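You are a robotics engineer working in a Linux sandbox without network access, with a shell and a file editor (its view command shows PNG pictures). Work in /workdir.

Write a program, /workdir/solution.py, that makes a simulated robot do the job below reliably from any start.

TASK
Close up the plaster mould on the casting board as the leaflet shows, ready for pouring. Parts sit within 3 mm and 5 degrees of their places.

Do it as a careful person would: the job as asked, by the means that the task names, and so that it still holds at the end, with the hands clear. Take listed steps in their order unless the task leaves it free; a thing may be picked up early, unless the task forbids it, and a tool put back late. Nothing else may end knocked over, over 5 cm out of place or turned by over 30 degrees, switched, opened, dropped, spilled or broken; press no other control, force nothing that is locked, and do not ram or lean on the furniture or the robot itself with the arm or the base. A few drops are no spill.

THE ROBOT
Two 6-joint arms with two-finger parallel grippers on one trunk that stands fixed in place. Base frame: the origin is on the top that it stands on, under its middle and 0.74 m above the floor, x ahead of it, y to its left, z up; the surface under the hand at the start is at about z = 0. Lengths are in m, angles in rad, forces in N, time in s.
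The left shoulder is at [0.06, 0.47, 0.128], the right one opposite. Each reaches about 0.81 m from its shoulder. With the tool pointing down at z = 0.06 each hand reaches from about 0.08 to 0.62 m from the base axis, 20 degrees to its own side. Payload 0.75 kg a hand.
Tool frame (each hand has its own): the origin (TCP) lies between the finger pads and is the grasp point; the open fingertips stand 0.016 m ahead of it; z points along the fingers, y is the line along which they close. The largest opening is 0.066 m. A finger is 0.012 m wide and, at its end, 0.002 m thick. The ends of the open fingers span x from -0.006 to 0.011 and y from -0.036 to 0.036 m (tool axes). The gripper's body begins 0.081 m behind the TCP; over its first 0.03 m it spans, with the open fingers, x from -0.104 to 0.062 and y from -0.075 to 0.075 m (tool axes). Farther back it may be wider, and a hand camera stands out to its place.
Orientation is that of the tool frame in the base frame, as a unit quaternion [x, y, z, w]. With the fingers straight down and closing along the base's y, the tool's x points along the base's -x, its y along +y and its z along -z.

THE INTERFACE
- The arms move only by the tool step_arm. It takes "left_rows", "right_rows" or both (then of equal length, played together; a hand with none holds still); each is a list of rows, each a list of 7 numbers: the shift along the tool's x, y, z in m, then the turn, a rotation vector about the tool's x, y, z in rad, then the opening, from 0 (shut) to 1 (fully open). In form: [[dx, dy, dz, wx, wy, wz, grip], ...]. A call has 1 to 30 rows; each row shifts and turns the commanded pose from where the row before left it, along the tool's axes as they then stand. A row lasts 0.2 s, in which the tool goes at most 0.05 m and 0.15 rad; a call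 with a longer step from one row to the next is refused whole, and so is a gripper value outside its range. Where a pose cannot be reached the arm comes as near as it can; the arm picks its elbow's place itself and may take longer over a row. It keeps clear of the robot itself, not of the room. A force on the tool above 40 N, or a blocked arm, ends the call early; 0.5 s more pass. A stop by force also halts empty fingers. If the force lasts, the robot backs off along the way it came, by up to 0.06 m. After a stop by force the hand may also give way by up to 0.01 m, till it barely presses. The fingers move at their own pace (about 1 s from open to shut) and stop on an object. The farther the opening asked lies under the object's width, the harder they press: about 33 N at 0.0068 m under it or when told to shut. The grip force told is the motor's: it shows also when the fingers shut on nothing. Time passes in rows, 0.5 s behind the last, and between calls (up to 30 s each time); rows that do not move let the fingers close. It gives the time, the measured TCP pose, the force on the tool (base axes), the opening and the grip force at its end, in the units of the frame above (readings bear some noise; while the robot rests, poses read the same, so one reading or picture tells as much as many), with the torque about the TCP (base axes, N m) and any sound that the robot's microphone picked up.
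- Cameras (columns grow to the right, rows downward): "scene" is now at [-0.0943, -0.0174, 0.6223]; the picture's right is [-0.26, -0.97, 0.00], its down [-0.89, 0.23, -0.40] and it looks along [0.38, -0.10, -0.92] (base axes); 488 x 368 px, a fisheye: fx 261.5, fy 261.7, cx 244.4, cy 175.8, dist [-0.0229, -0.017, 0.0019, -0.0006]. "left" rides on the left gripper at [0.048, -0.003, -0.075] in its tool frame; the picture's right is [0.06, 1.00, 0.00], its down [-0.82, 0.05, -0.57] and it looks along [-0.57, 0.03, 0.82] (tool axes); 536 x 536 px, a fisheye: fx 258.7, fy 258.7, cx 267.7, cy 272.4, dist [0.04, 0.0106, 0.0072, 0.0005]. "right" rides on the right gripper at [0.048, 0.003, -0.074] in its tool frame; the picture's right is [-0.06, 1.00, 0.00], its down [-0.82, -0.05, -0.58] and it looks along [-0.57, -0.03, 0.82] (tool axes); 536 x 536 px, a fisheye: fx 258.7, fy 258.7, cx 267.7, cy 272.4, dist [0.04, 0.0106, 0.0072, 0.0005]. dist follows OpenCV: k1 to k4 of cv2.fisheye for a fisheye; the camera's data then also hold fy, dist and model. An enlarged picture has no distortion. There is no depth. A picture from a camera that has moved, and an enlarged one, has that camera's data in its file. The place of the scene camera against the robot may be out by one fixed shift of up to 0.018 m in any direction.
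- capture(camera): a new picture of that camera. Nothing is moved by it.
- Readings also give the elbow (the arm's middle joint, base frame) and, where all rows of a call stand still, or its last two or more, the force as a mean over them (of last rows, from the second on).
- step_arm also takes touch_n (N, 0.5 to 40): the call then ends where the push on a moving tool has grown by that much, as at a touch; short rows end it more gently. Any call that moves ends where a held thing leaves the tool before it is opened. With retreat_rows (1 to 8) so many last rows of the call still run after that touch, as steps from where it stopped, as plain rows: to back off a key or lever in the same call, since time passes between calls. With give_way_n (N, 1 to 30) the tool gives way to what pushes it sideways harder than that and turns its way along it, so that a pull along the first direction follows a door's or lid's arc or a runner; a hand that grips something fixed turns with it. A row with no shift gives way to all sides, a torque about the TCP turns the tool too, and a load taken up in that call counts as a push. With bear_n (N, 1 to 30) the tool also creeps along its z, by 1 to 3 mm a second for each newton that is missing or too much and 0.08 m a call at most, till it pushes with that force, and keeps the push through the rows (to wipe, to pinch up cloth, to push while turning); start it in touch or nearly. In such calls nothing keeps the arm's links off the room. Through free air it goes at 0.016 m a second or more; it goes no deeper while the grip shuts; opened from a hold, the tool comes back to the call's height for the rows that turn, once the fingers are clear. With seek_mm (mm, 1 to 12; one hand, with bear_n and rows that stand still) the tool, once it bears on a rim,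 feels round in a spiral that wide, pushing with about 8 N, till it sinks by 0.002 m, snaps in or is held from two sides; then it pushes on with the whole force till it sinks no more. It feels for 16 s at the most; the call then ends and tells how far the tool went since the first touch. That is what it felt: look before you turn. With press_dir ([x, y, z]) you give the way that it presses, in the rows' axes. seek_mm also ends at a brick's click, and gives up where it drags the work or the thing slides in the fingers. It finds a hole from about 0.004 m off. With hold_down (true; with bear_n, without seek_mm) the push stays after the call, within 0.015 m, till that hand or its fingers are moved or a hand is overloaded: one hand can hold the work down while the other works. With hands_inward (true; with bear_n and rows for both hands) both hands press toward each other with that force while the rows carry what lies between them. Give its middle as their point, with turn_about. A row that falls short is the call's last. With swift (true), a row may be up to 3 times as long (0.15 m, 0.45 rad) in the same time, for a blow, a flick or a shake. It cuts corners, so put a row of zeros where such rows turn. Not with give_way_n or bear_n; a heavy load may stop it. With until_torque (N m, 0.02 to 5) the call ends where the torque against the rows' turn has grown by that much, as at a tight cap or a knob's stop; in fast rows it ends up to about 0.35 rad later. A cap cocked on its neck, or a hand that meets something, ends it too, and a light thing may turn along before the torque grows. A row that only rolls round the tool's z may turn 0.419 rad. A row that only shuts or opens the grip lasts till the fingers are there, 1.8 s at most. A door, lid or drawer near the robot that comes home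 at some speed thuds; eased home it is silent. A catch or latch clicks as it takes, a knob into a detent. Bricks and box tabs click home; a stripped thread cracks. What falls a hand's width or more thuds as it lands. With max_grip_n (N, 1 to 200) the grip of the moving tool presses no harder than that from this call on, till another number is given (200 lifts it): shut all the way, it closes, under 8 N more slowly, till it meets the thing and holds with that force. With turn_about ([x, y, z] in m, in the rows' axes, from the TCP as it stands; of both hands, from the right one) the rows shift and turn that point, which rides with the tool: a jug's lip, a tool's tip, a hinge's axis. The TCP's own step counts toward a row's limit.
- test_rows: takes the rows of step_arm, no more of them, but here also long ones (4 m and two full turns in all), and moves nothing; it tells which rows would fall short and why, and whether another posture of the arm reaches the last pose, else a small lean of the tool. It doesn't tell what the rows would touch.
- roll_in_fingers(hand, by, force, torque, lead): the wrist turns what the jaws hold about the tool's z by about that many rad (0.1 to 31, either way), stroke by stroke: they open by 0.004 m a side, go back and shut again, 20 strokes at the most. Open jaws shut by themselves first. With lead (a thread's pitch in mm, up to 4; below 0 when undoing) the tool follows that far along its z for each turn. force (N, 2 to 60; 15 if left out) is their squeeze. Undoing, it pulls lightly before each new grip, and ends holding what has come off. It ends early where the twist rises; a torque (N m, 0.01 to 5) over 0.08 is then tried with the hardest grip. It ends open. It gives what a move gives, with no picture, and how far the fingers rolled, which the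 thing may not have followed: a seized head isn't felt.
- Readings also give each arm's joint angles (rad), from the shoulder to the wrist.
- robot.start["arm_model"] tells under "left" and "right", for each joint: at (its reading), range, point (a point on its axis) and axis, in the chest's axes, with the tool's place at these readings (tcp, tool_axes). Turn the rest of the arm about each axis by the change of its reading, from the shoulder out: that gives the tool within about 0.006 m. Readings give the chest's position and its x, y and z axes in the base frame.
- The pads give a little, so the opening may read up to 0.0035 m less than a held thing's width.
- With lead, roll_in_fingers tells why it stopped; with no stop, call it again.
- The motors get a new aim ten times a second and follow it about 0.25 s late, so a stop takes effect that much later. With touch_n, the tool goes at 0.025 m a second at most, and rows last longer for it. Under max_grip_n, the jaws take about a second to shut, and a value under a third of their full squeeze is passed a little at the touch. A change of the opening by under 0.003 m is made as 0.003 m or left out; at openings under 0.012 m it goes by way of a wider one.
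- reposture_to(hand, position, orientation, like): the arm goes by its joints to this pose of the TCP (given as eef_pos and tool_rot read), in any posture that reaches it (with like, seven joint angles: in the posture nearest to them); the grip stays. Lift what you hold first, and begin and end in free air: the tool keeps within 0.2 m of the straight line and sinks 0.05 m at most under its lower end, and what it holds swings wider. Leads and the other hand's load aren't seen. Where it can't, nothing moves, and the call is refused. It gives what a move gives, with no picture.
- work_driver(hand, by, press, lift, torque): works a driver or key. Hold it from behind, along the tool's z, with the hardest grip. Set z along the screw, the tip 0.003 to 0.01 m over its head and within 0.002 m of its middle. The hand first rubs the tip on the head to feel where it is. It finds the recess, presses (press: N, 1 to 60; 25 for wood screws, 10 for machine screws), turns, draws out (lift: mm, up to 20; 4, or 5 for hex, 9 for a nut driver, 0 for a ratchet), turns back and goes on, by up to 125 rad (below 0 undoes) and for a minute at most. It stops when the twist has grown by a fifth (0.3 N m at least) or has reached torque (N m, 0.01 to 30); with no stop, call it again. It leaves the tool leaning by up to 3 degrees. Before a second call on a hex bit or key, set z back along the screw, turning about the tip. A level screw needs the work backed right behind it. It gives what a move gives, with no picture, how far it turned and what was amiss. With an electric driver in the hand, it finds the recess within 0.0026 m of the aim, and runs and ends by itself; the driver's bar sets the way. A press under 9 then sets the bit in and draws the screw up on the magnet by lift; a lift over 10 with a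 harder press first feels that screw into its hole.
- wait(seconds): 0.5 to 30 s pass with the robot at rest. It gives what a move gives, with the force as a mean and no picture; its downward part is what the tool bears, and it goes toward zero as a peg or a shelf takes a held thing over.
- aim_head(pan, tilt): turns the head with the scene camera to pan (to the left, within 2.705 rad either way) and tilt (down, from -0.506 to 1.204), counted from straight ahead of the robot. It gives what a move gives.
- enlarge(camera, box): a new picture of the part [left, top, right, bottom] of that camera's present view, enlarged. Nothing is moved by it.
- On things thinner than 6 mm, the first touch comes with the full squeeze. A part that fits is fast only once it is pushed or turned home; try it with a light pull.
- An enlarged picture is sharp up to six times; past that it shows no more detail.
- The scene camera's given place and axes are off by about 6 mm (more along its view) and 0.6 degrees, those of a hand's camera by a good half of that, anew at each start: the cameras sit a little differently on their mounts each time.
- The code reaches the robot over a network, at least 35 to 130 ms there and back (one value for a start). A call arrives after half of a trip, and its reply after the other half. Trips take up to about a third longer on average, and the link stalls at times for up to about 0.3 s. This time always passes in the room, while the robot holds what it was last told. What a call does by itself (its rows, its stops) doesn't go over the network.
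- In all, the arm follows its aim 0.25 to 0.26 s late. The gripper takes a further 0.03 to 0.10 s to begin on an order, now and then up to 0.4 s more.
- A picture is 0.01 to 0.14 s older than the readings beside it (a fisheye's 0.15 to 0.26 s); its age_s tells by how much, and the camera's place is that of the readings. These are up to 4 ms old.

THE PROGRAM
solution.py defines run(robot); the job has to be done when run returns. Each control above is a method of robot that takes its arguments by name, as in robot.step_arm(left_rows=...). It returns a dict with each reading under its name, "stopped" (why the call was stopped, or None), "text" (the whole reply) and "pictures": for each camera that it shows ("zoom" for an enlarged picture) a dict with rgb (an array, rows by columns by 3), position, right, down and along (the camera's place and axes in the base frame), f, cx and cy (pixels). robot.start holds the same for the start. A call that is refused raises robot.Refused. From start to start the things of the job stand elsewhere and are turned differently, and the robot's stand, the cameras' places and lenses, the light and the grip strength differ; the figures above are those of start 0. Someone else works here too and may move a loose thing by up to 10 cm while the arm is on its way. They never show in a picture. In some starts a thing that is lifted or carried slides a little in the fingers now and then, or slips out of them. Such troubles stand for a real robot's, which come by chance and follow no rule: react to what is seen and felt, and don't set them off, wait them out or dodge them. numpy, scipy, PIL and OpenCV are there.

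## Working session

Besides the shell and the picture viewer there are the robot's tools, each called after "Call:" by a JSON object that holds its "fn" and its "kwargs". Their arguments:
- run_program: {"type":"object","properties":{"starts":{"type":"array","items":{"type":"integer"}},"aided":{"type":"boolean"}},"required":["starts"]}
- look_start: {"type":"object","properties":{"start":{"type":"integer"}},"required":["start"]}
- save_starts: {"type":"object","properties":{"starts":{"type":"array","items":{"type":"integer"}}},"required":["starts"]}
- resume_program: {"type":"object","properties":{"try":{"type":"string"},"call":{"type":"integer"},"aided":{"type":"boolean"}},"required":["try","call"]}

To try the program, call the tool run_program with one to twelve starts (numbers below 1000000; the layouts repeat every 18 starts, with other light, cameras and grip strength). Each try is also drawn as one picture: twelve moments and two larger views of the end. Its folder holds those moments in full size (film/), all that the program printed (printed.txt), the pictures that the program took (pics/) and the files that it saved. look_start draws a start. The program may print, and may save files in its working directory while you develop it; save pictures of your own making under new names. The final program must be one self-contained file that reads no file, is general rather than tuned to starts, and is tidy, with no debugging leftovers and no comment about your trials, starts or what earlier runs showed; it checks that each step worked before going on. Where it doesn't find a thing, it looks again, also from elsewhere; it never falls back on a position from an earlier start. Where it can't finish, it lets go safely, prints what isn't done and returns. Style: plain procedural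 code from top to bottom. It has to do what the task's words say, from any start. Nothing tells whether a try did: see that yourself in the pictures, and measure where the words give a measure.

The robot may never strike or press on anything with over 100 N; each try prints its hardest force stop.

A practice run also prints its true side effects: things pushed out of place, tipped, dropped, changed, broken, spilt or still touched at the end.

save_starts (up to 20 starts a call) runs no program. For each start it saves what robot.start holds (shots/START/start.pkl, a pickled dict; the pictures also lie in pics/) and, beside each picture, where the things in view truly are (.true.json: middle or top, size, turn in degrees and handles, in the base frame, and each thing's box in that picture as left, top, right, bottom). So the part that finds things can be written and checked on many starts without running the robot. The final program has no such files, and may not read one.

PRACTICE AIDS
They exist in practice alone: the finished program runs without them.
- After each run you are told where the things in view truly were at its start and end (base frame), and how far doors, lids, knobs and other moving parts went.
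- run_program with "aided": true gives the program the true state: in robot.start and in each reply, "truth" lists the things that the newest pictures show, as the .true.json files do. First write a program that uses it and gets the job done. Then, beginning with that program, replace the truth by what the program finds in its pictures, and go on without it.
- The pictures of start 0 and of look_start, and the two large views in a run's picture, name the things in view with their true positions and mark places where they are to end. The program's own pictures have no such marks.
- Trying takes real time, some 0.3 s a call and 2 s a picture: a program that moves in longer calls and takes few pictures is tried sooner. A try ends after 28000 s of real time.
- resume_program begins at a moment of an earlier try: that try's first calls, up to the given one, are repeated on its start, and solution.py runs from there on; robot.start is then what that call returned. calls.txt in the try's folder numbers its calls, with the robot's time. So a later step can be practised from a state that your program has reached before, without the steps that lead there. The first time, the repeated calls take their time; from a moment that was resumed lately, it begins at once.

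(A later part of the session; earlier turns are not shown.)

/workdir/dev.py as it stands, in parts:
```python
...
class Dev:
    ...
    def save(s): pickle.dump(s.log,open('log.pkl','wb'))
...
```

```bash
cd /workdir && cat runs/015_start4/log.txt | cut -c1-150 | awk '/PLAN foot/{p=1} /PLAN frame/{p=0} p' | head -230
```

```text
[93 154s 65] PLAN foot True left 3.7029603910531046 [   2.6    4.5   19.6  -18.8  -10.9 -118.8] [ 0.1598 -0.0056]
[93 154s 65] travel left 4 -4.7 [100.   49.8]
[97 162s 66] settled 2 [-0.7  1.3 -0.5  0.3  0.1 -0.3]
[99 163s 67] sight 19 ['foot'] 0.9 137 [-0.7  0.9  0.5 -0.   0.   0. ] col 0.8
[99 163s 67] truth foot [0.282 0.087 0.   ] -97 tilt 0 err [19.  -3.5  0.5  0.   0.  97. ]
[100 165s 68] settled 1 [-0.9  1.  -0.6  0.4 -0.1 -0.5]
[102 166s 69] sight 20 ['foot'] 0.84 128 [ 0.8 -0.2  0.6 -0.1  0.   0. ] col 0.75
[102 166s 69] truth foot [0.282 0.087 0.   ] -97 tilt 0 err [19.8 -3.7  1.1 -0.   0.1 97. ]
[102 166s 69] settled 0 [-0.4  1.1  0.   0.4  0.  -0.4]
[103 167s 69] ease [ 2.7  7.5 20.1  0.4  0.2 -0.1] -1.3 [-0.4, 2.0, 2.0]
[104 168s 69] ease [ 1.8  4.3 17.8  0.1 -0.  -0.2] 0.0 [0.8, -2.0, 2.8]
[105 169s 69] ease [ 2.4  3.  14.  -0.2 -0.1  0.1] 0.8 [0.3, -0.3, 2.7]
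[106 170s 69] ease [ 1.4  2.   9.4 -0.2 -0.1  0. ] 0.5 [1.2, -0.3, 2.4]
[107 170s 70] ease [ 0.1  0.2  4.5 -0.1  0.1  0.1] -0.2 [-0.6, 1.9, 2.6]
[108 171s 70] ease [ 0.6 -0.6 -0.2 -0.2  0.1  0.1] -0.2 [1.3, -1.3, 2.0]
[108 171s 70] settled 0 [-0.6  0.6  0.2  0.2 -0.1 -0.1]
[109 173s 70] gripped foot 0.0468 [0.2 1.8 0.  0.3 0.1 0.2]
[113 176s 73] sight 21 ['foot'] 0.85 119 [ 0.4 -0.6  0.1 -1.2  0.7  0. ] col 0.95
[113 176s 73] truth foot [0.28  0.091 0.021] -97 tilt 1 err [19.2 -3.8  0.7  0.4  0.9 97. ]
[113 176s 73] travel left 5 -0.6 [20.9 21.9]
[118 185s 77] sight 22 ['board'] 0.86 508 [ 0.8  0.2  0.1  0.1  0.2 -0.1] col 0.67
[118 185s 77] sight 23 ['foot'] 0.88 130 [ 0.  -0.2  0.1 -1.3  0.3  0. ] col 0.81
[118 185s 77] truth foot [ 0.137 -0.001  0.036] -142 tilt 1 err [20.6 -5.1  1.8  0.5 -0.1 97.3]
[118 185s 77] line up [  2.9   0.8 -11.3  -0.3  -0.   -0.1]
[125 191s 79] settled 7 [ 0.2  0.5  0.6 -0.2  0.2 -0. ]
[127 192s 80] sight 24 ['board'] 0.87 511 [ 1.1  1.  -0.1  0.2  0.2 -0.1] col 0.65
[127 192s 80] sight 25 ['foot'] 0.9 138 [-0.1 -0.3  0.3 -1.9  1.2  0. ] col 0.88
[127 192s 80] truth foot [ 0.14  -0.001  0.029] -142 tilt 2 err [19.9 -5.1  2.1 -0.2  2.2 97.2]
[127 192s 80] line up [ 0.9  1.5 -4.8  1.7 -1.   0. ]
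[128 193s 81] settled 1 [-0.4 -0.6  1.4  0.1 -0.2 -0. ]
[130 195s 82] sight 26 ['board'] 0.93 538 [ 1.1  0.7  0.2  0.1  0.2 -0.1] col 0.69
[130 195s 82] sight 27 ['foot'] 0.9 138 [ 0.  -0.  -0.  -0.2 -0.1  0. ] col 0.89
[130 195s 82] truth foot [0.141 0.001 0.022] -142 tilt 4 err [20.5 -4.6  2.6  0.5 -0.2 97.3]
[130 195s 82] line up [-0.7 -1.3  2.1 -0.2 -0.  -0.1]
[135 199s 84] settled 5 [-0.2 -0.2 -1.1  0.2  0.2 -0.2]
[137 200s 86] sight 28 ['board'] 0.9 524 [1.4 0.5 0.4 0.1 0.2 0. ] col 0.68
[137 200s 86] sight 29 ['foot'] 0.91 140 [ 0.  -0.   0.  -0.3 -0.  -0. ] col 0.83
[137 200s 86] truth foot [0.139 0.001 0.025] -142 tilt 3 err [21.1 -5.   3.   0.4  0.1 97.4]
[137 200s 86] line up [ 1.  -1.1 -1.2 -0.  -0.1 -0.1]
[141 204s 88] settled 4 [ 0.1  0.1  0.1 -0.1 -0.3 -0.3]
[142 205s 88] ease [ 1.4 -1.8 16.7 -0.5 -0.5 -0.4] 1.8 [0.0, -1.1, 1.4]
[143 206s 89] ease [ 1.6 -2.1 14.3 -0.5 -0.5 -0.5] 1.9 [0.5, 1.6, 1.4]
[144 207s 89] ease [ 0.2 -2.6 11.4 -0.3  0.  -0.2] 1.5 [0.8, -0.1, 1.8]
[145 208s 90] ease [-0.  -2.5 11.2 -0.3  0.1 -0.2] 3.7 [0.5, -0.8, 6.4]
[146 209s 90] ease [-0.5 -2.1 10.7 -0.2  0.2 -0.1] 5.8 [1.2, 2.6, 7.8]
[146 209s 90] BLOCKED
[150 212s 92] sight 30 ['board'] 0.88 513 [ 1.5  0.5  0.4  0.1  0.2 -0.1] col 0.68
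[150 212s 92] sight 31 ['foot'] 0.86 133 [ 0.  -0.  -0.  -0.3  0.1 -0. ] col 0.88
[150 212s 92] truth foot [ 0.141 -0.003  0.028] -142 tilt 3 err [20.5 -4.9  3.  -0.2  0.4 96.5]
[150 212s 92] line up [-0.3  2.8 -4.2  0.5  0.1  0.7]
[153 215s 94] settled 3 [ 0.5  0.2 -0.1  0.1 -0.1 -0. ]
[155 216s 95] sight 32 ['board'] 0.86 509 [ 1.5  0.4  0.5  0.   0.1 -0. ] col 0.67
[155 216s 95] sight 33 ['foot'] 0.89 137 [ 0.  -0.  -0.  -0.2  0.  -0. ] col 0.89
[155 216s 95] truth foot [0.14  0.    0.028] -142 tilt 3 err [20.6 -5.1  3.   0.3  0.  97.3]
[155 216s 95] line up [ 0.6 -0.1 -4.  -0.1 -0.1 -0. ]
[156 217s 96] settled 1 [ 1.   0.1  0.2  0.  -0.2  0.1]
[158 218s 97] sight 34 ['board'] 0.9 528 [ 1.3  0.4  0.5  0.   0.2 -0.1] col 0.69
[158 218s 97] sight 35 ['foot'] 0.91 140 [ 0.  -0.  -0.  -0.4 -0.   0. ] col 0.89
[158 218s 97] truth foot [0.14  0.    0.024] -142 tilt 3 err [20.2 -5.3  2.8  0.3  0.2 97.2]
[158 218s 97] line up [ 0.8  0.1  0.2  0.  -0.2  0.1]
[159 220s 97] ease [-0.8 -0.2 14.8 -0.   0.2 -0. ] -0.1 [0.2, -0.5, 2.2]
[160 220s 98] ease [-1.2  0.3 13.5 -0.1  0.3 -0.1] 1.1 [0.2, -1.3, 2.4]
[161 221s 98] ease [-0.1  0.2 10.9  0.  -0.  -0.2] 0.9 [-1.9, 1.6, 2.3]
[162 222s 98] ease [-0.2 -0.   7.   0.1  0.1  0. ] -0.4 [-1.3, 0.9, 2.3]
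[163 223s 99] ease [-0.1 -0.2  6.1  0.1  0.1 -0.1] 1.1 [-0.6, -0.6, 2.8]
[164 224s 99] ease [ 0.  -0.5  5.6  0.1  0.  -0. ] 3.1 [-0.9, 1.2, 6.1]
[165 225s 100] ease [ 0.2 -0.9  5.6 -0.  -0.  -0.1] 5.6 [-0.5, 2.4, 6.6]
[171 232s 102] sight 36 ['board'] 0.84 561 [ 0.8  0.4 -0.1  0.1  0.1  0. ] col 0.73
[171 232s 102] sight 37 ['foot'] 0.83 126 [-1.   0.2 -2.6 -0.4  0.2  0. ] col 0.65
[171 232s 102] inspect foot [ -0.   -0.   12.6  -0.4   0.3 -45.1]
[171 232s 102] truth foot [0.14  0.    0.012] -142 tilt 0 err [19.8 -5.6  0.6  0.2  0.6 97.1]
[171 232s 102] PLAN left half True left 3.743328763906479 [ 29.5  -4.9  76.2  12.6 -12.6  89.4] [ 0.1598 -0.0056]
[172 233s 103] travel left 2 -6.3 [48.  35.3]
[174 238s 104] settled 1 [ 0.1 -0.8  2.3 -0.5 -0.4 -0.1]
[176 239s 105] sight 38 ['left half'] 0.95 250 [-1.1 -0.8  1.4 -0.2  0.1  0. ] col 0.87
[176 239s 105] truth left half [0.2451 0.2276 0.    ] 104 tilt 0 err [18.3 -4.8  1.5 -0.2  0.1  0. ]
[177 240s 105] settled 1 [ 0.8  1.1  0.9  0.  -0.7 -0.1]
[179 241s 107] sight 39 ['left half'] 0.87 231 [-0.1 -0.1  0.  -0.2  0.1 -0. ] col 0.9
[179 241s 107] truth left half [0.2451 0.2276 0.    ] 104 tilt 0 err [18.1 -5.1  1.6 -0.5  0.2  0. ]
[181 243s 107] settled 2 [ 0.8 -0.4  0.5 -0.1 -0.1  0.2]
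[182 244s 107] ease [ 6.8  1.1 22.4 -0.2 -0.2  0.1] 0.5 [0.7, 0.3, 2.0]
[183 245s 108] ease [ 5.4  0.3 17.9  0.1 -0.  -0.1] 0.3 [0.9, 0.1, 1.3]
[184 246s 108] ease [ 4.2  0.2 13.4  0.2 -0.1 -0.2] 0.2 [1.6, -0.5, 2.6]
[185 247s 108] ease [ 3.4 -0.1  8.7  0.1 -0.  -0. ] 0.0 [0.9, 0.0, 2.7]
[186 248s 108] ease [ 1.8 -0.1  5.2  0.1 -0.1 -0.2] 0.9 [1.2, 0.7, 2.4]
[187 248s 108] ease [ 1.4 -0.5  1.   0.  -0.1 -0.2] 1.3 [0.8, 0.2, 3.9]
[189 250s 109] settled 2 [ 0.  -0.1  0.9 -0.  -0.1  0.1]
[190 252s 109] gripped left half 0.0137 [-0.1 -0.   2.1 -0.1 -0.1  0.2]
[194 255s 112] sight 40 ['left half'] 0.99 168 [ 0.3  0.5 -0.1  0.  -0.3 -0.6] col 0.89
[194 255s 112] truth left half [0.2407 0.2325 0.019 ] 103 tilt 1 err [18.9 -3.3  1.4  0.4  0.1  0.5]
[194 255s 112] travel left 4 -4.0 [19.7 20.1]
[199 262s 116] sight 41 ['board', 'foot'] 0.94 366 [ 0.7  0.3  0.1 -0.   0.   0. ] col 0.53
[199 262s 116] sight 42 ['left half'] 0.96 164 [-0.  -0.2 -0.2 -0.1  0.   0. ] col 0.91
[199 262s 116] truth left half [0.138 0.033 0.039] 90 tilt 1 err [20.6 -4.7  1.2  0.5  0.   0.3]
[199 262s 116] line up [  1.6  -3.6 -13.7  -0.5   0.   -0. ]
[207 270s 119] settled 7 [ 0.1 -2.   1.4 -0.3 -0.2 -0.3]
[209 271s 120] sight 43 ['board', 'foot'] 0.94 370 [ 1.2  0.4  0.4 -0.1  0.   0. ] col 0.56
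[209 271s 121] sight 44 ['left half'] 0.96 163 [-0.  -0.2 -0.2 -0.1 -0.  -0. ] col 0.91
[209 271s 121] truth left half [0.139 0.032 0.029] 90 tilt 1 err [21.1 -5.1  1.9  0.2  0.2  0.6]
[209 271s 121] line up [ 0.7 -2.2 -4.1 -0.3 -0.2 -0.3]
[211 273s 121] settled 2 [-0.5 -0.2 -0.1 -0.1  0.   0. ]
[213 274s 122] sight 45 ['board', 'foot'] 0.92 366 [ 0.9  0.   0.2 -0.1  0.1 -0. ] col 0.52
[213 274s 123] sight 46 ['left half'] 0.97 165 [-0.  -0.2 -0.2 -0.1  0.   0. ] col 0.89
[213 274s 123] truth left half [0.141 0.031 0.025] 90 tilt 1 err [20.3 -5.8  1.5  0.1  0.1  0.4]
[213 274s 123] line up [-0.9 -0.9  0.2 -0.2  0.  -0.1]
[214 275s 123] settled 1 [-0.  -0.5  0.1 -0.2  0.   0. ]
[216 276s 124] sight 47 ['board', 'foot'] 0.91 357 [ 0.8 -0.   0.5 -0.1  0.  -0.1] col 0.54
[216 276s 125] sight 48 ['left half'] 0.96 164 [ 0.  -0.1 -0.2 -0.1 -0.   0.1] col 0.92
[216 276s 125] truth left half [0.14  0.031 0.025] 90 tilt 1 err [20.4 -6.   1.5  0.1  0.1  0.3]
[216 276s 125] line up [-0.1 -0.8  0.6 -0.2 -0.  -0.1]
[217 278s 125] ease [-0.5  0.4 10.1 -0.1  0.1 -0.2] 0.2 [0.7, -1.3, 0.0]
[218 279s 125] ease [-0.  -0.7  7.5 -0.2  0.1 -0.3] 0.0 [0.5, -0.9, -1.0]
[219 280s 126] ease [-0.  -0.6  5.1  0.   0.1 -0.3] 0.1 [0.5, -0.5, 0.7]
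[220 280s 126] ease [ 0.  -0.5  3.3  0.1  0.2 -0.3] 0.8 [0.2, -0.9, 0.0]
[221 281s 127] ease [-0.  -0.1  0.5  0.3  0.2 -0.2] 0.5 [0.7, -0.8, 1.2]
[222 282s 127] ease [-0.1 29.4 -0.3  0.2  0.3 -0.1] 1.3 [-2.0, 4.5, -0.9]
[223 283s 127] ease [ 0.3 28.4 -1.6  0.2  0.1 -0.1] 2.5 [-1.0, 8.3, 0.0]
[224 284s 128] ease [ 0.4 25.4 -1.4  0.1  0.1 -0. ] 1.9 [-1.4, 7.8, -1.0]
[225 285s 128] ease [ 0.9 23.7 -1.   0.1  0.1  0. ] 2.6 [-1.8, 7.9, -2.6]
[226 285s 128] ease [ 0.7 20.  -1.2  0.2 -0.   0. ] 1.3 [-1.9, 7.8, -1.9]
[227 286s 129] ease [ 0.7 18.5 -1.5  0.2 -0.   0.1] 2.1 [-2.5, 7.9, -0.7]
[228 287s 129] ease [-0.2 16.  -1.3  0.1 -0.1 -0. ] 1.9 [-1.7, 7.4, 0.0]
[229 288s 130] ease [ 0.4 14.2 -1.5  0.2 -0.   0. ] 2.4 [-2.3, 8.0, -1.5]
[230 289s 130] ease [ 0.4 11.1 -1.1  0.1 -0.1  0.2] 1.8 [-2.7, 7.6, -2.1]
[231 290s 130] ease [ 0.4  9.7 -1.   0.1 -0.   0.1] 2.7 [-0.9, 8.3, -2.7]
[232 290s 131] ease [ 0.4  6.8 -1.5  0.1 -0.   0.1] 2.1 [-1.6, 8.6, -0.4]
[233 291s 131] ease [ 0.3  4.  -1.6  0.2 -0.   0.2] 1.7 [-3.8, 7.8, -2.2]
[234 292s 131] ease [ 0.8  0.9 -1.2  0.1 -0.1  0.1] 0.9 [-2.1, 8.9, -1.7]
[235 293s 132] ease [ 1.1 -0.3  3.8 -0.1 -0.2  0.2] 1.3 [0.6, 2.2, 3.1]
[236 294s 132] ease [ 0.7 -0.5  3.9 -0.4 -0.1 -0.4] 3.9 [0.1, -0.3, 7.2]
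[242 301s 135] sight 49 ['board'] 0.88 374 [0.7 0.1 0.4 0.1 0.  0.1] col 0.69
[242 301s 135] sight 50 ['left half'] 0.91 245 [-0.9  0.  -0.7  0.1  0.3  0.2] col 0.72
[242 301s 135] inspect left half [ 0.5 -0.4 12.8 -0.1  0.3 89.5]
[242 301s 135] truth left half [0.1406 0.     0.012 ] 89 tilt 0 err [19.6 -6.   0.8 -0.3  0.1  0.8]
[242 301s 135] sight 51 ['foot'] 0.9 102 [ 0.2 -0.5 -0.3 -0.   0.1 -0. ] col 0.92
[242 301s 135] inspect foot [  0.1  -0.5  12.3  -0.5   0.4 -45.1]
[242 301s 135] truth foot [0.14  0.    0.012] -141 tilt 0 err [19.9 -6.1  0.3  0.3  0.7 96.1]
[242 301s 135] PLAN right half True right 3.7075672770047596 [ 29.5   5.4  76.1 -15.7 -15.7 -89. ] [ 0.1598 -0.0056]
[242 301s 135] travel left 2 -21.9 [ 35.6 100. ]
[244 308s 137] travel right 2 -18.1 [100.   34.1]
[247 315s 139] settled 2 [ 1.  -0.7 -1.8 -0.1 -0.1  0.2]
[249 316s 140] sight 52 ['right half'] 0.21 55 [-52.8  -4.5   2.5   0.1  -0.2  -0.8] col 0.51
[249 316s 140] SETBACK the right half is not where it was
[249 316s 140] travel right 2 -23.3 [ 36.4 100. ]
[252 322s 142] recognise right half [ 0.1685 -0.2422] 0.98 0.96
[252 322s 142] PLAN right half True right 3.7075672770047596 [ 29.5   5.4  76.1 -15.7 -15.7 -89. ] [ 0.1598 -0.0056]
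[252 322s 142] travel right 2 -18.1 [100.   34.1]
[254 328s 144] settled 1 [-0.7 -1.  -2.8 -0.7  0.  -0.2]
[256 329s 145] sight 53 ['right half'] 0.92 247 [ 0.6  1.6  1.4 -0.1  0.1  0.1] col 0.41
[256 329s 145] truth right half [ 0.1481 -0.2358  0.    ] -6 tilt 0 err [21.  -4.9  1.5 -0.1  0.1  0. ]
[258 331s 145] settled 2 [ 0.1 -0.9  1.  -0.2 -0.3  0.4]
[260 332s 147] sight 54 ['right half'] 0.97 261 [-0.3 -0.  -0.5  0.   0.  -0.1] col 0.64
[260 332s 147] truth right half [ 0.1481 -0.2358  0.    ] -6 tilt 0 err [20.7 -4.9  1.  -0.   0.1 -0. ]
[260 332s 147] settled 0 [ 0.5 -0.5  1.  -0.1 -0.4  0.4]
[261 334s 147] ease [ 0.9  8.5 21.7 -0.1  0.1 -0. ] 0.4 [0.8, 1.5, 1.6]
[262 335s 147] ease [ 0.6  6.8 17.4 -0.1  0.1  0.1] 0.3 [-0.6, 0.3, 2.6]
[263 335s 147] ease [ 0.8  5.1 13.5  0.  -0.1  0. ] 0.7 [-0.1, 1.3, 2.6]
[264 336s 147] ease [ 0.5  4.5  8.9  0.1 -0.   0.1] 0.7 [0.2, 0.5, 1.4]
[265 337s 148] ease [ 0.8  2.3  4.4  0.  -0.1  0.1] 0.3 [-0.7, 0.4, 2.2]
[266 338s 148] ease [ 1.   1.7 -0.3  0.1 -0.1  0.1] 0.3 [0.2, 0.4, 2.4]
[269 340s 149] settled 2 [-0.6 -0.6 -2.  -0.4  0.2  0.1]
[270 342s 149] gripped right half 0.0137 [ 0.2 -0.4 -2.  -0.4 -0.1  0.4]
[274 345s 151] sight 55 ['right half'] 0.96 158 [-0.   0.7  0.2  0.1 -0.1  0.1] col 0.75
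[274 345s 151] truth right half [ 0.1462 -0.2384  0.021 ] -7 tilt 0 err [21.  -5.7  1.4 -0.4  0.2  0.5]
[274 345s 151] travel right 4 -1.4 [12.3 20.1]
[278 353s 156] sight 56 ['board', 'foot', 'left half'] 0.96 299 [ 0.6 -0.9  0.1  0.3  0.  -0.1] col 0.07
[278 353s 156] sight 57 ['right half'] 0.93 154 [ 0.1 -0.1  0.2 -0.1 -0.1  0.1] col 0.42
[278 353s 156] truth right half [ 0.1356 -0.031   0.034 ] -89 tilt 1 err [21.  -6.5  1.6 -0.7  0.5 -0.1]
[278 353s 156] line up [ 3.9  1.5 -9.   1.  -0.5 -0.8]
[281 356s 157] settled 3 [-0.5 -0.4 -1.2 -0.3  0.1  0. ]
[283 358s 158] sight 58 ['board', 'foot', 'left half'] 0.96 297 [ 0.3 -0.6  0.5  0.3 -0.  -0.1] col 0.05
[283 358s 159] sight 59 ['right half'] 0.95 156 [ 0.1 -0.1  0.1  0.  -0.2  0.1] col 0.42
[283 358s 159] truth right half [ 0.141 -0.03   0.031] -90 tilt 0 err [20.1 -5.3  1.9  0.5 -0.1  0.1]
[283 358s 159] line up [-0.8 -0.5 -5.8 -0.2  0.1  0.1]
[287 362s 160] settled 4 [ 0.7  0.3  0.3  0.1 -0.  -0.3]
[289 363s 161] sight 60 ['board', 'foot', 'left half'] 0.95 292 [ 0.3 -1.  -0.2  0.2  0.  -0.1] col 0.05
[289 363s 162] sight 61 ['right half'] 0.92 152 [ 0.1 -0.2  0.2 -0.1 -0.3  0.1] col 0.42
[289 363s 162] truth right half [ 0.139 -0.03   0.026] -90 tilt 0 err [20.5 -5.9  1.   0.3  0.   0.6]
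[289 363s 162] line up [ 0.8 -0.4 -0.6 -0.  -0.  -0.4]
[290 364s 162] ease [ 0.9  0.5 12.   0.2 -0.1  0.1] 2.1 [-0.8, 1.0, 0.2]
[291 365s 162] ease [ 1.   0.4 10.1  0.2 -0.2  0. ] 2.7 [0.5, -1.6, 0.5]
[292 366s 163] ease [ 1.3  1.1  7.1  0.1 -0.1  0. ] 2.1 [-0.3, -0.2, 0.9]
[293 367s 163] ease [ 1.4  1.3  4.8  0.3 -0.2  0.1] 2.3 [0.6, 1.4, -0.4]
[294 368s 163] ease [ 1.1  0.5  2.3  0.2 -0.2  0.1] 2.3 [0.1, 1.1, 0.0]
[295 369s 164] ease [  0.3 -29.5  -0.3  -0.3  -0.1  -0.2] 1.4 [-2.2, -6.1, -2.2]
[296 369s 164] ease [  0.5 -26.5  -0.4  -0.2  -0.2  -0.4] 0.7 [-2.2, -6.4, -2.5]
[297 370s 164] ease [  0.5 -23.3  -0.5  -0.2  -0.1  -0.2] -0.1 [-2.0, -5.9, 0.1]
[298 371s 165] ease [  0.3 -21.7   0.4   0.1  -0.2  -0.1] 0.6 [-2.0, -5.7, -2.6]
[299 372s 165] ease [  0.1 -18.4  -0.3   0.3  -0.3   0. ] -0.4 [-2.9, -7.3, -1.8]
[300 373s 166] ease [  0.3 -16.5  -0.7   0.2  -0.1   0.1] 0.1 [-1.7, -7.0, -1.3]
[301 374s 166] ease [ -0.2 -13.   -0.3  -0.1  -0.2  -0.3] -1.1 [-1.4, -7.0, -3.3]
[302 374s 167] ease [  0.1 -11.3  -0.5  -0.1  -0.1  -0.1] -0.4 [-2.2, -5.6, -2.1]
[303 375s 167] ease [-0.9 -9.  -0.4  0.1 -0.2  0.2] -0.4 [-3.2, -6.6, -3.2]
[304 376s 167] ease [ 0.2 -5.4 -0.2 -0.2 -0.1 -0.1] -1.6 [-2.8, -7.7, -3.1]
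[305 377s 168] ease [ 0.7 -4.  -0.2 -0.2 -0.  -0.3] -0.7 [-3.6, -7.1, -2.4]
[306 378s 169] ease [-0.1 -2.3 -0.9 -0.3 -0.1 -0.3] -0.1 [-2.3, -8.1, -2.6]
[307 379s 169] ease [ 0.5 -0.7 -0.9 -0.2 -0.1 -0.2] 0.7 [-2.5, -6.9, -1.6]
[308 380s 169] ease [ 0.6  0.2  4.  -0.  -0.1 -0.1] 1.5 [1.5, -1.3, 5.1]
[309 380s 170] ease [0.  0.7 4.2 0.2 0.1 0. ] 4.2 [2.3, -0.4, 9.6]
[315 388s 172] sight 62 ['board'] 0.86 286 [ 1.1 -0.4  0.3  0.   0.   0. ] col 0.34
[315 388s 172] sight 63 ['right half'] 0.83 223 [-0.3 -0.3  0.  -0.8  0.1  0.1] col 0.31
[315 388s 172] inspect right half [ -0.1  -0.5  13.1  -0.5  -0.1 -90. ]
[315 388s 172] truth right half [0.141 0.    0.012] 90 tilt 0 err [  18.7   -6.1    1.1   -0.3   -0.6 -179.7]
[315 388s 173] sight 64 ['left half'] 0.88 157 [-0.2 -0.6  0.4  0.3  0.3  0.2] col 0.51
[315 388s 173] inspect left half [ 0.2 -0.8 13.1  0.3  0.3 89.8]
[315 388s 173] truth left half [0.141 0.    0.012] 90 tilt 0 err [19.  -6.4  1.1 -0.   0.4  0. ]
[315 388s 173] sight 65 ['foot'] 0.77 59 [ 0.   0.  -0.3 -0.1 -0.   0. ] col 1.0
[315 388s 173] inspect foot [  0.2  -0.5  12.   -0.6   0.4 -45.1]
[315 388s 173] truth foot [0.14  0.    0.012] -141 tilt 0 err [20.  -6.1  0.   0.2  0.8 96.1]
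```

```bash
cd /workdir && cat mont.py; ls runs/015_start4/ runs/015_start4/pics | head -40; cat shots/4/pics/000_scene.true.json 2>/dev/null | head -60; ls shots | head -30
```

```text
import sys
from PIL import Image
# usage: mont.py out cols scale files...
out,cols,sc=sys.argv[1],int(sys.argv[2]),float(sys.argv[3])
ims=[Image.open(f).convert('RGB') for f in sys.argv[4:]]
ims=[i.resize((int(i.width*sc),int(i.height*sc)),Image.LANCZOS) for i in ims]
w=max(i.width for i in ims);h=max(i.height for i in ims)
rows=(len(ims)+cols-1)//cols
M=Image.new('RGB',(w*cols,h*rows))
for k,i in enumerate(ims): M.paste(i,((k%cols)*w,(k//cols)*h))
M.save(out)
runs/015_start4/:
calls.txt
cp_171_left_half.pkl
cp_242_right_half.pkl
cp_252_right_half.pkl
cp_315_frame.pkl
cp_357_frame.pkl
cp_438_collar.pkl
cp_491_sieve.pkl
cp_93_foot.pkl
film
film.png
log.txt
ov
pics
printed.txt
solution.py
trace.txt

runs/015_start4/pics:
000_left.json
000_left.png
000_right.json
000_right.png
000_scene.json
000_scene.png
008_scene.json
008_scene.png
009_zoom.json
009_zoom.png
010_scene.json
010_scene.png
011_scene.json
011_scene.png
012_zoom.json
012_zoom.png
013_zoom.json
013_zoom.png
014_zoom.json
014_zoom.png
{"time_s": 0.0, "things": [{"name": "plaster foot piece", "centre": [0.282, 0.087, 0.011], "size": [0.048, 0.048, 0.022], "yaw": -97.0, "tilt": 0, "foot_top_z": [0.0, 0.022], "box": [206, 142, 224, 161]}, {"name": "mould half", "centre": [0.249, -0.194, 0.039], "size": [0.042, 0.088, 0.078], "yaw": 7.0, "tilt": 0, "foot_top_z": [0.0, 0.078], "box": [300, 140, 341, 171]}, {"name": "mould half", "centre": [0.24, 0.248, 0.039], "size": [0.042, 0.088, 0.078], "yaw": 104.0, "tilt": 0, "foot_top_z": [0.0, 0.078], "box": [144, 137, 168, 182]}, {"name": "red keeper frame", "centre": [0.068, -0.295, 0.007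], "size": [0.152, 0.109, 0.014], "yaw": 146.0, "tilt": 0, "foot_top_z": [0.0, 0.014], "box": [334, 196, 385, 252]}, {"name": "pouring collar", "centre": [0.105, 0.23, 0.013], "size": [0.058, 0.058, 0.026], "yaw": 78.0, "tilt": 0, "foot_top_z": [0.0, 0.026], "box": [144, 199, 168, 224]}, {"name": "green cup sieve", "centre": [0.256, 0.004, 0.017], "size": [0.054, 0.054, 0.034], "yaw": 96.0, "tilt": 0, "foot_top_z": [0.0, 0.034], "box": [235, 146, 255, 168]}, {"name": "slip-cast beaker", "centre": [0.52, 0.49, 0.048], "size": [0.07, 0.07, 0.095], "yaw": -90.0, "tilt": 0, "foot_top_z": [0.0, 0.095], "box": [91, 74, 122, 109]}, {"name": "plaster mould leaflet", "centre": [0.445, -0.021, 0.133], "size": [0.42, 0.193, 0.265], "yaw": -97.0, "tilt": 0, "foot_top_z": [0.0, 0.265], "box": [169, 27, 347, 140]}]}0
1
10
11
12
13
14
15
16
17
2
3
4
5
6
7
8
9
```

```bash
cd /workdir && python3 - <<'EOF'
from PIL import Image
ims=[Image.open(f'runs/015_start4/ov/{k:03d}.jpg').crop((170,210,370,410)).resize((600,600),Image.LANCZOS) for k in (20,21,27,37)]
m=Image.new('RGB',(1200,1200))
for i,im in enumerate(ims): m.paste(im,(i%2*600,i//2*600))
m.save('tmp/a.png')
EOF
```

```text
(no output)
```

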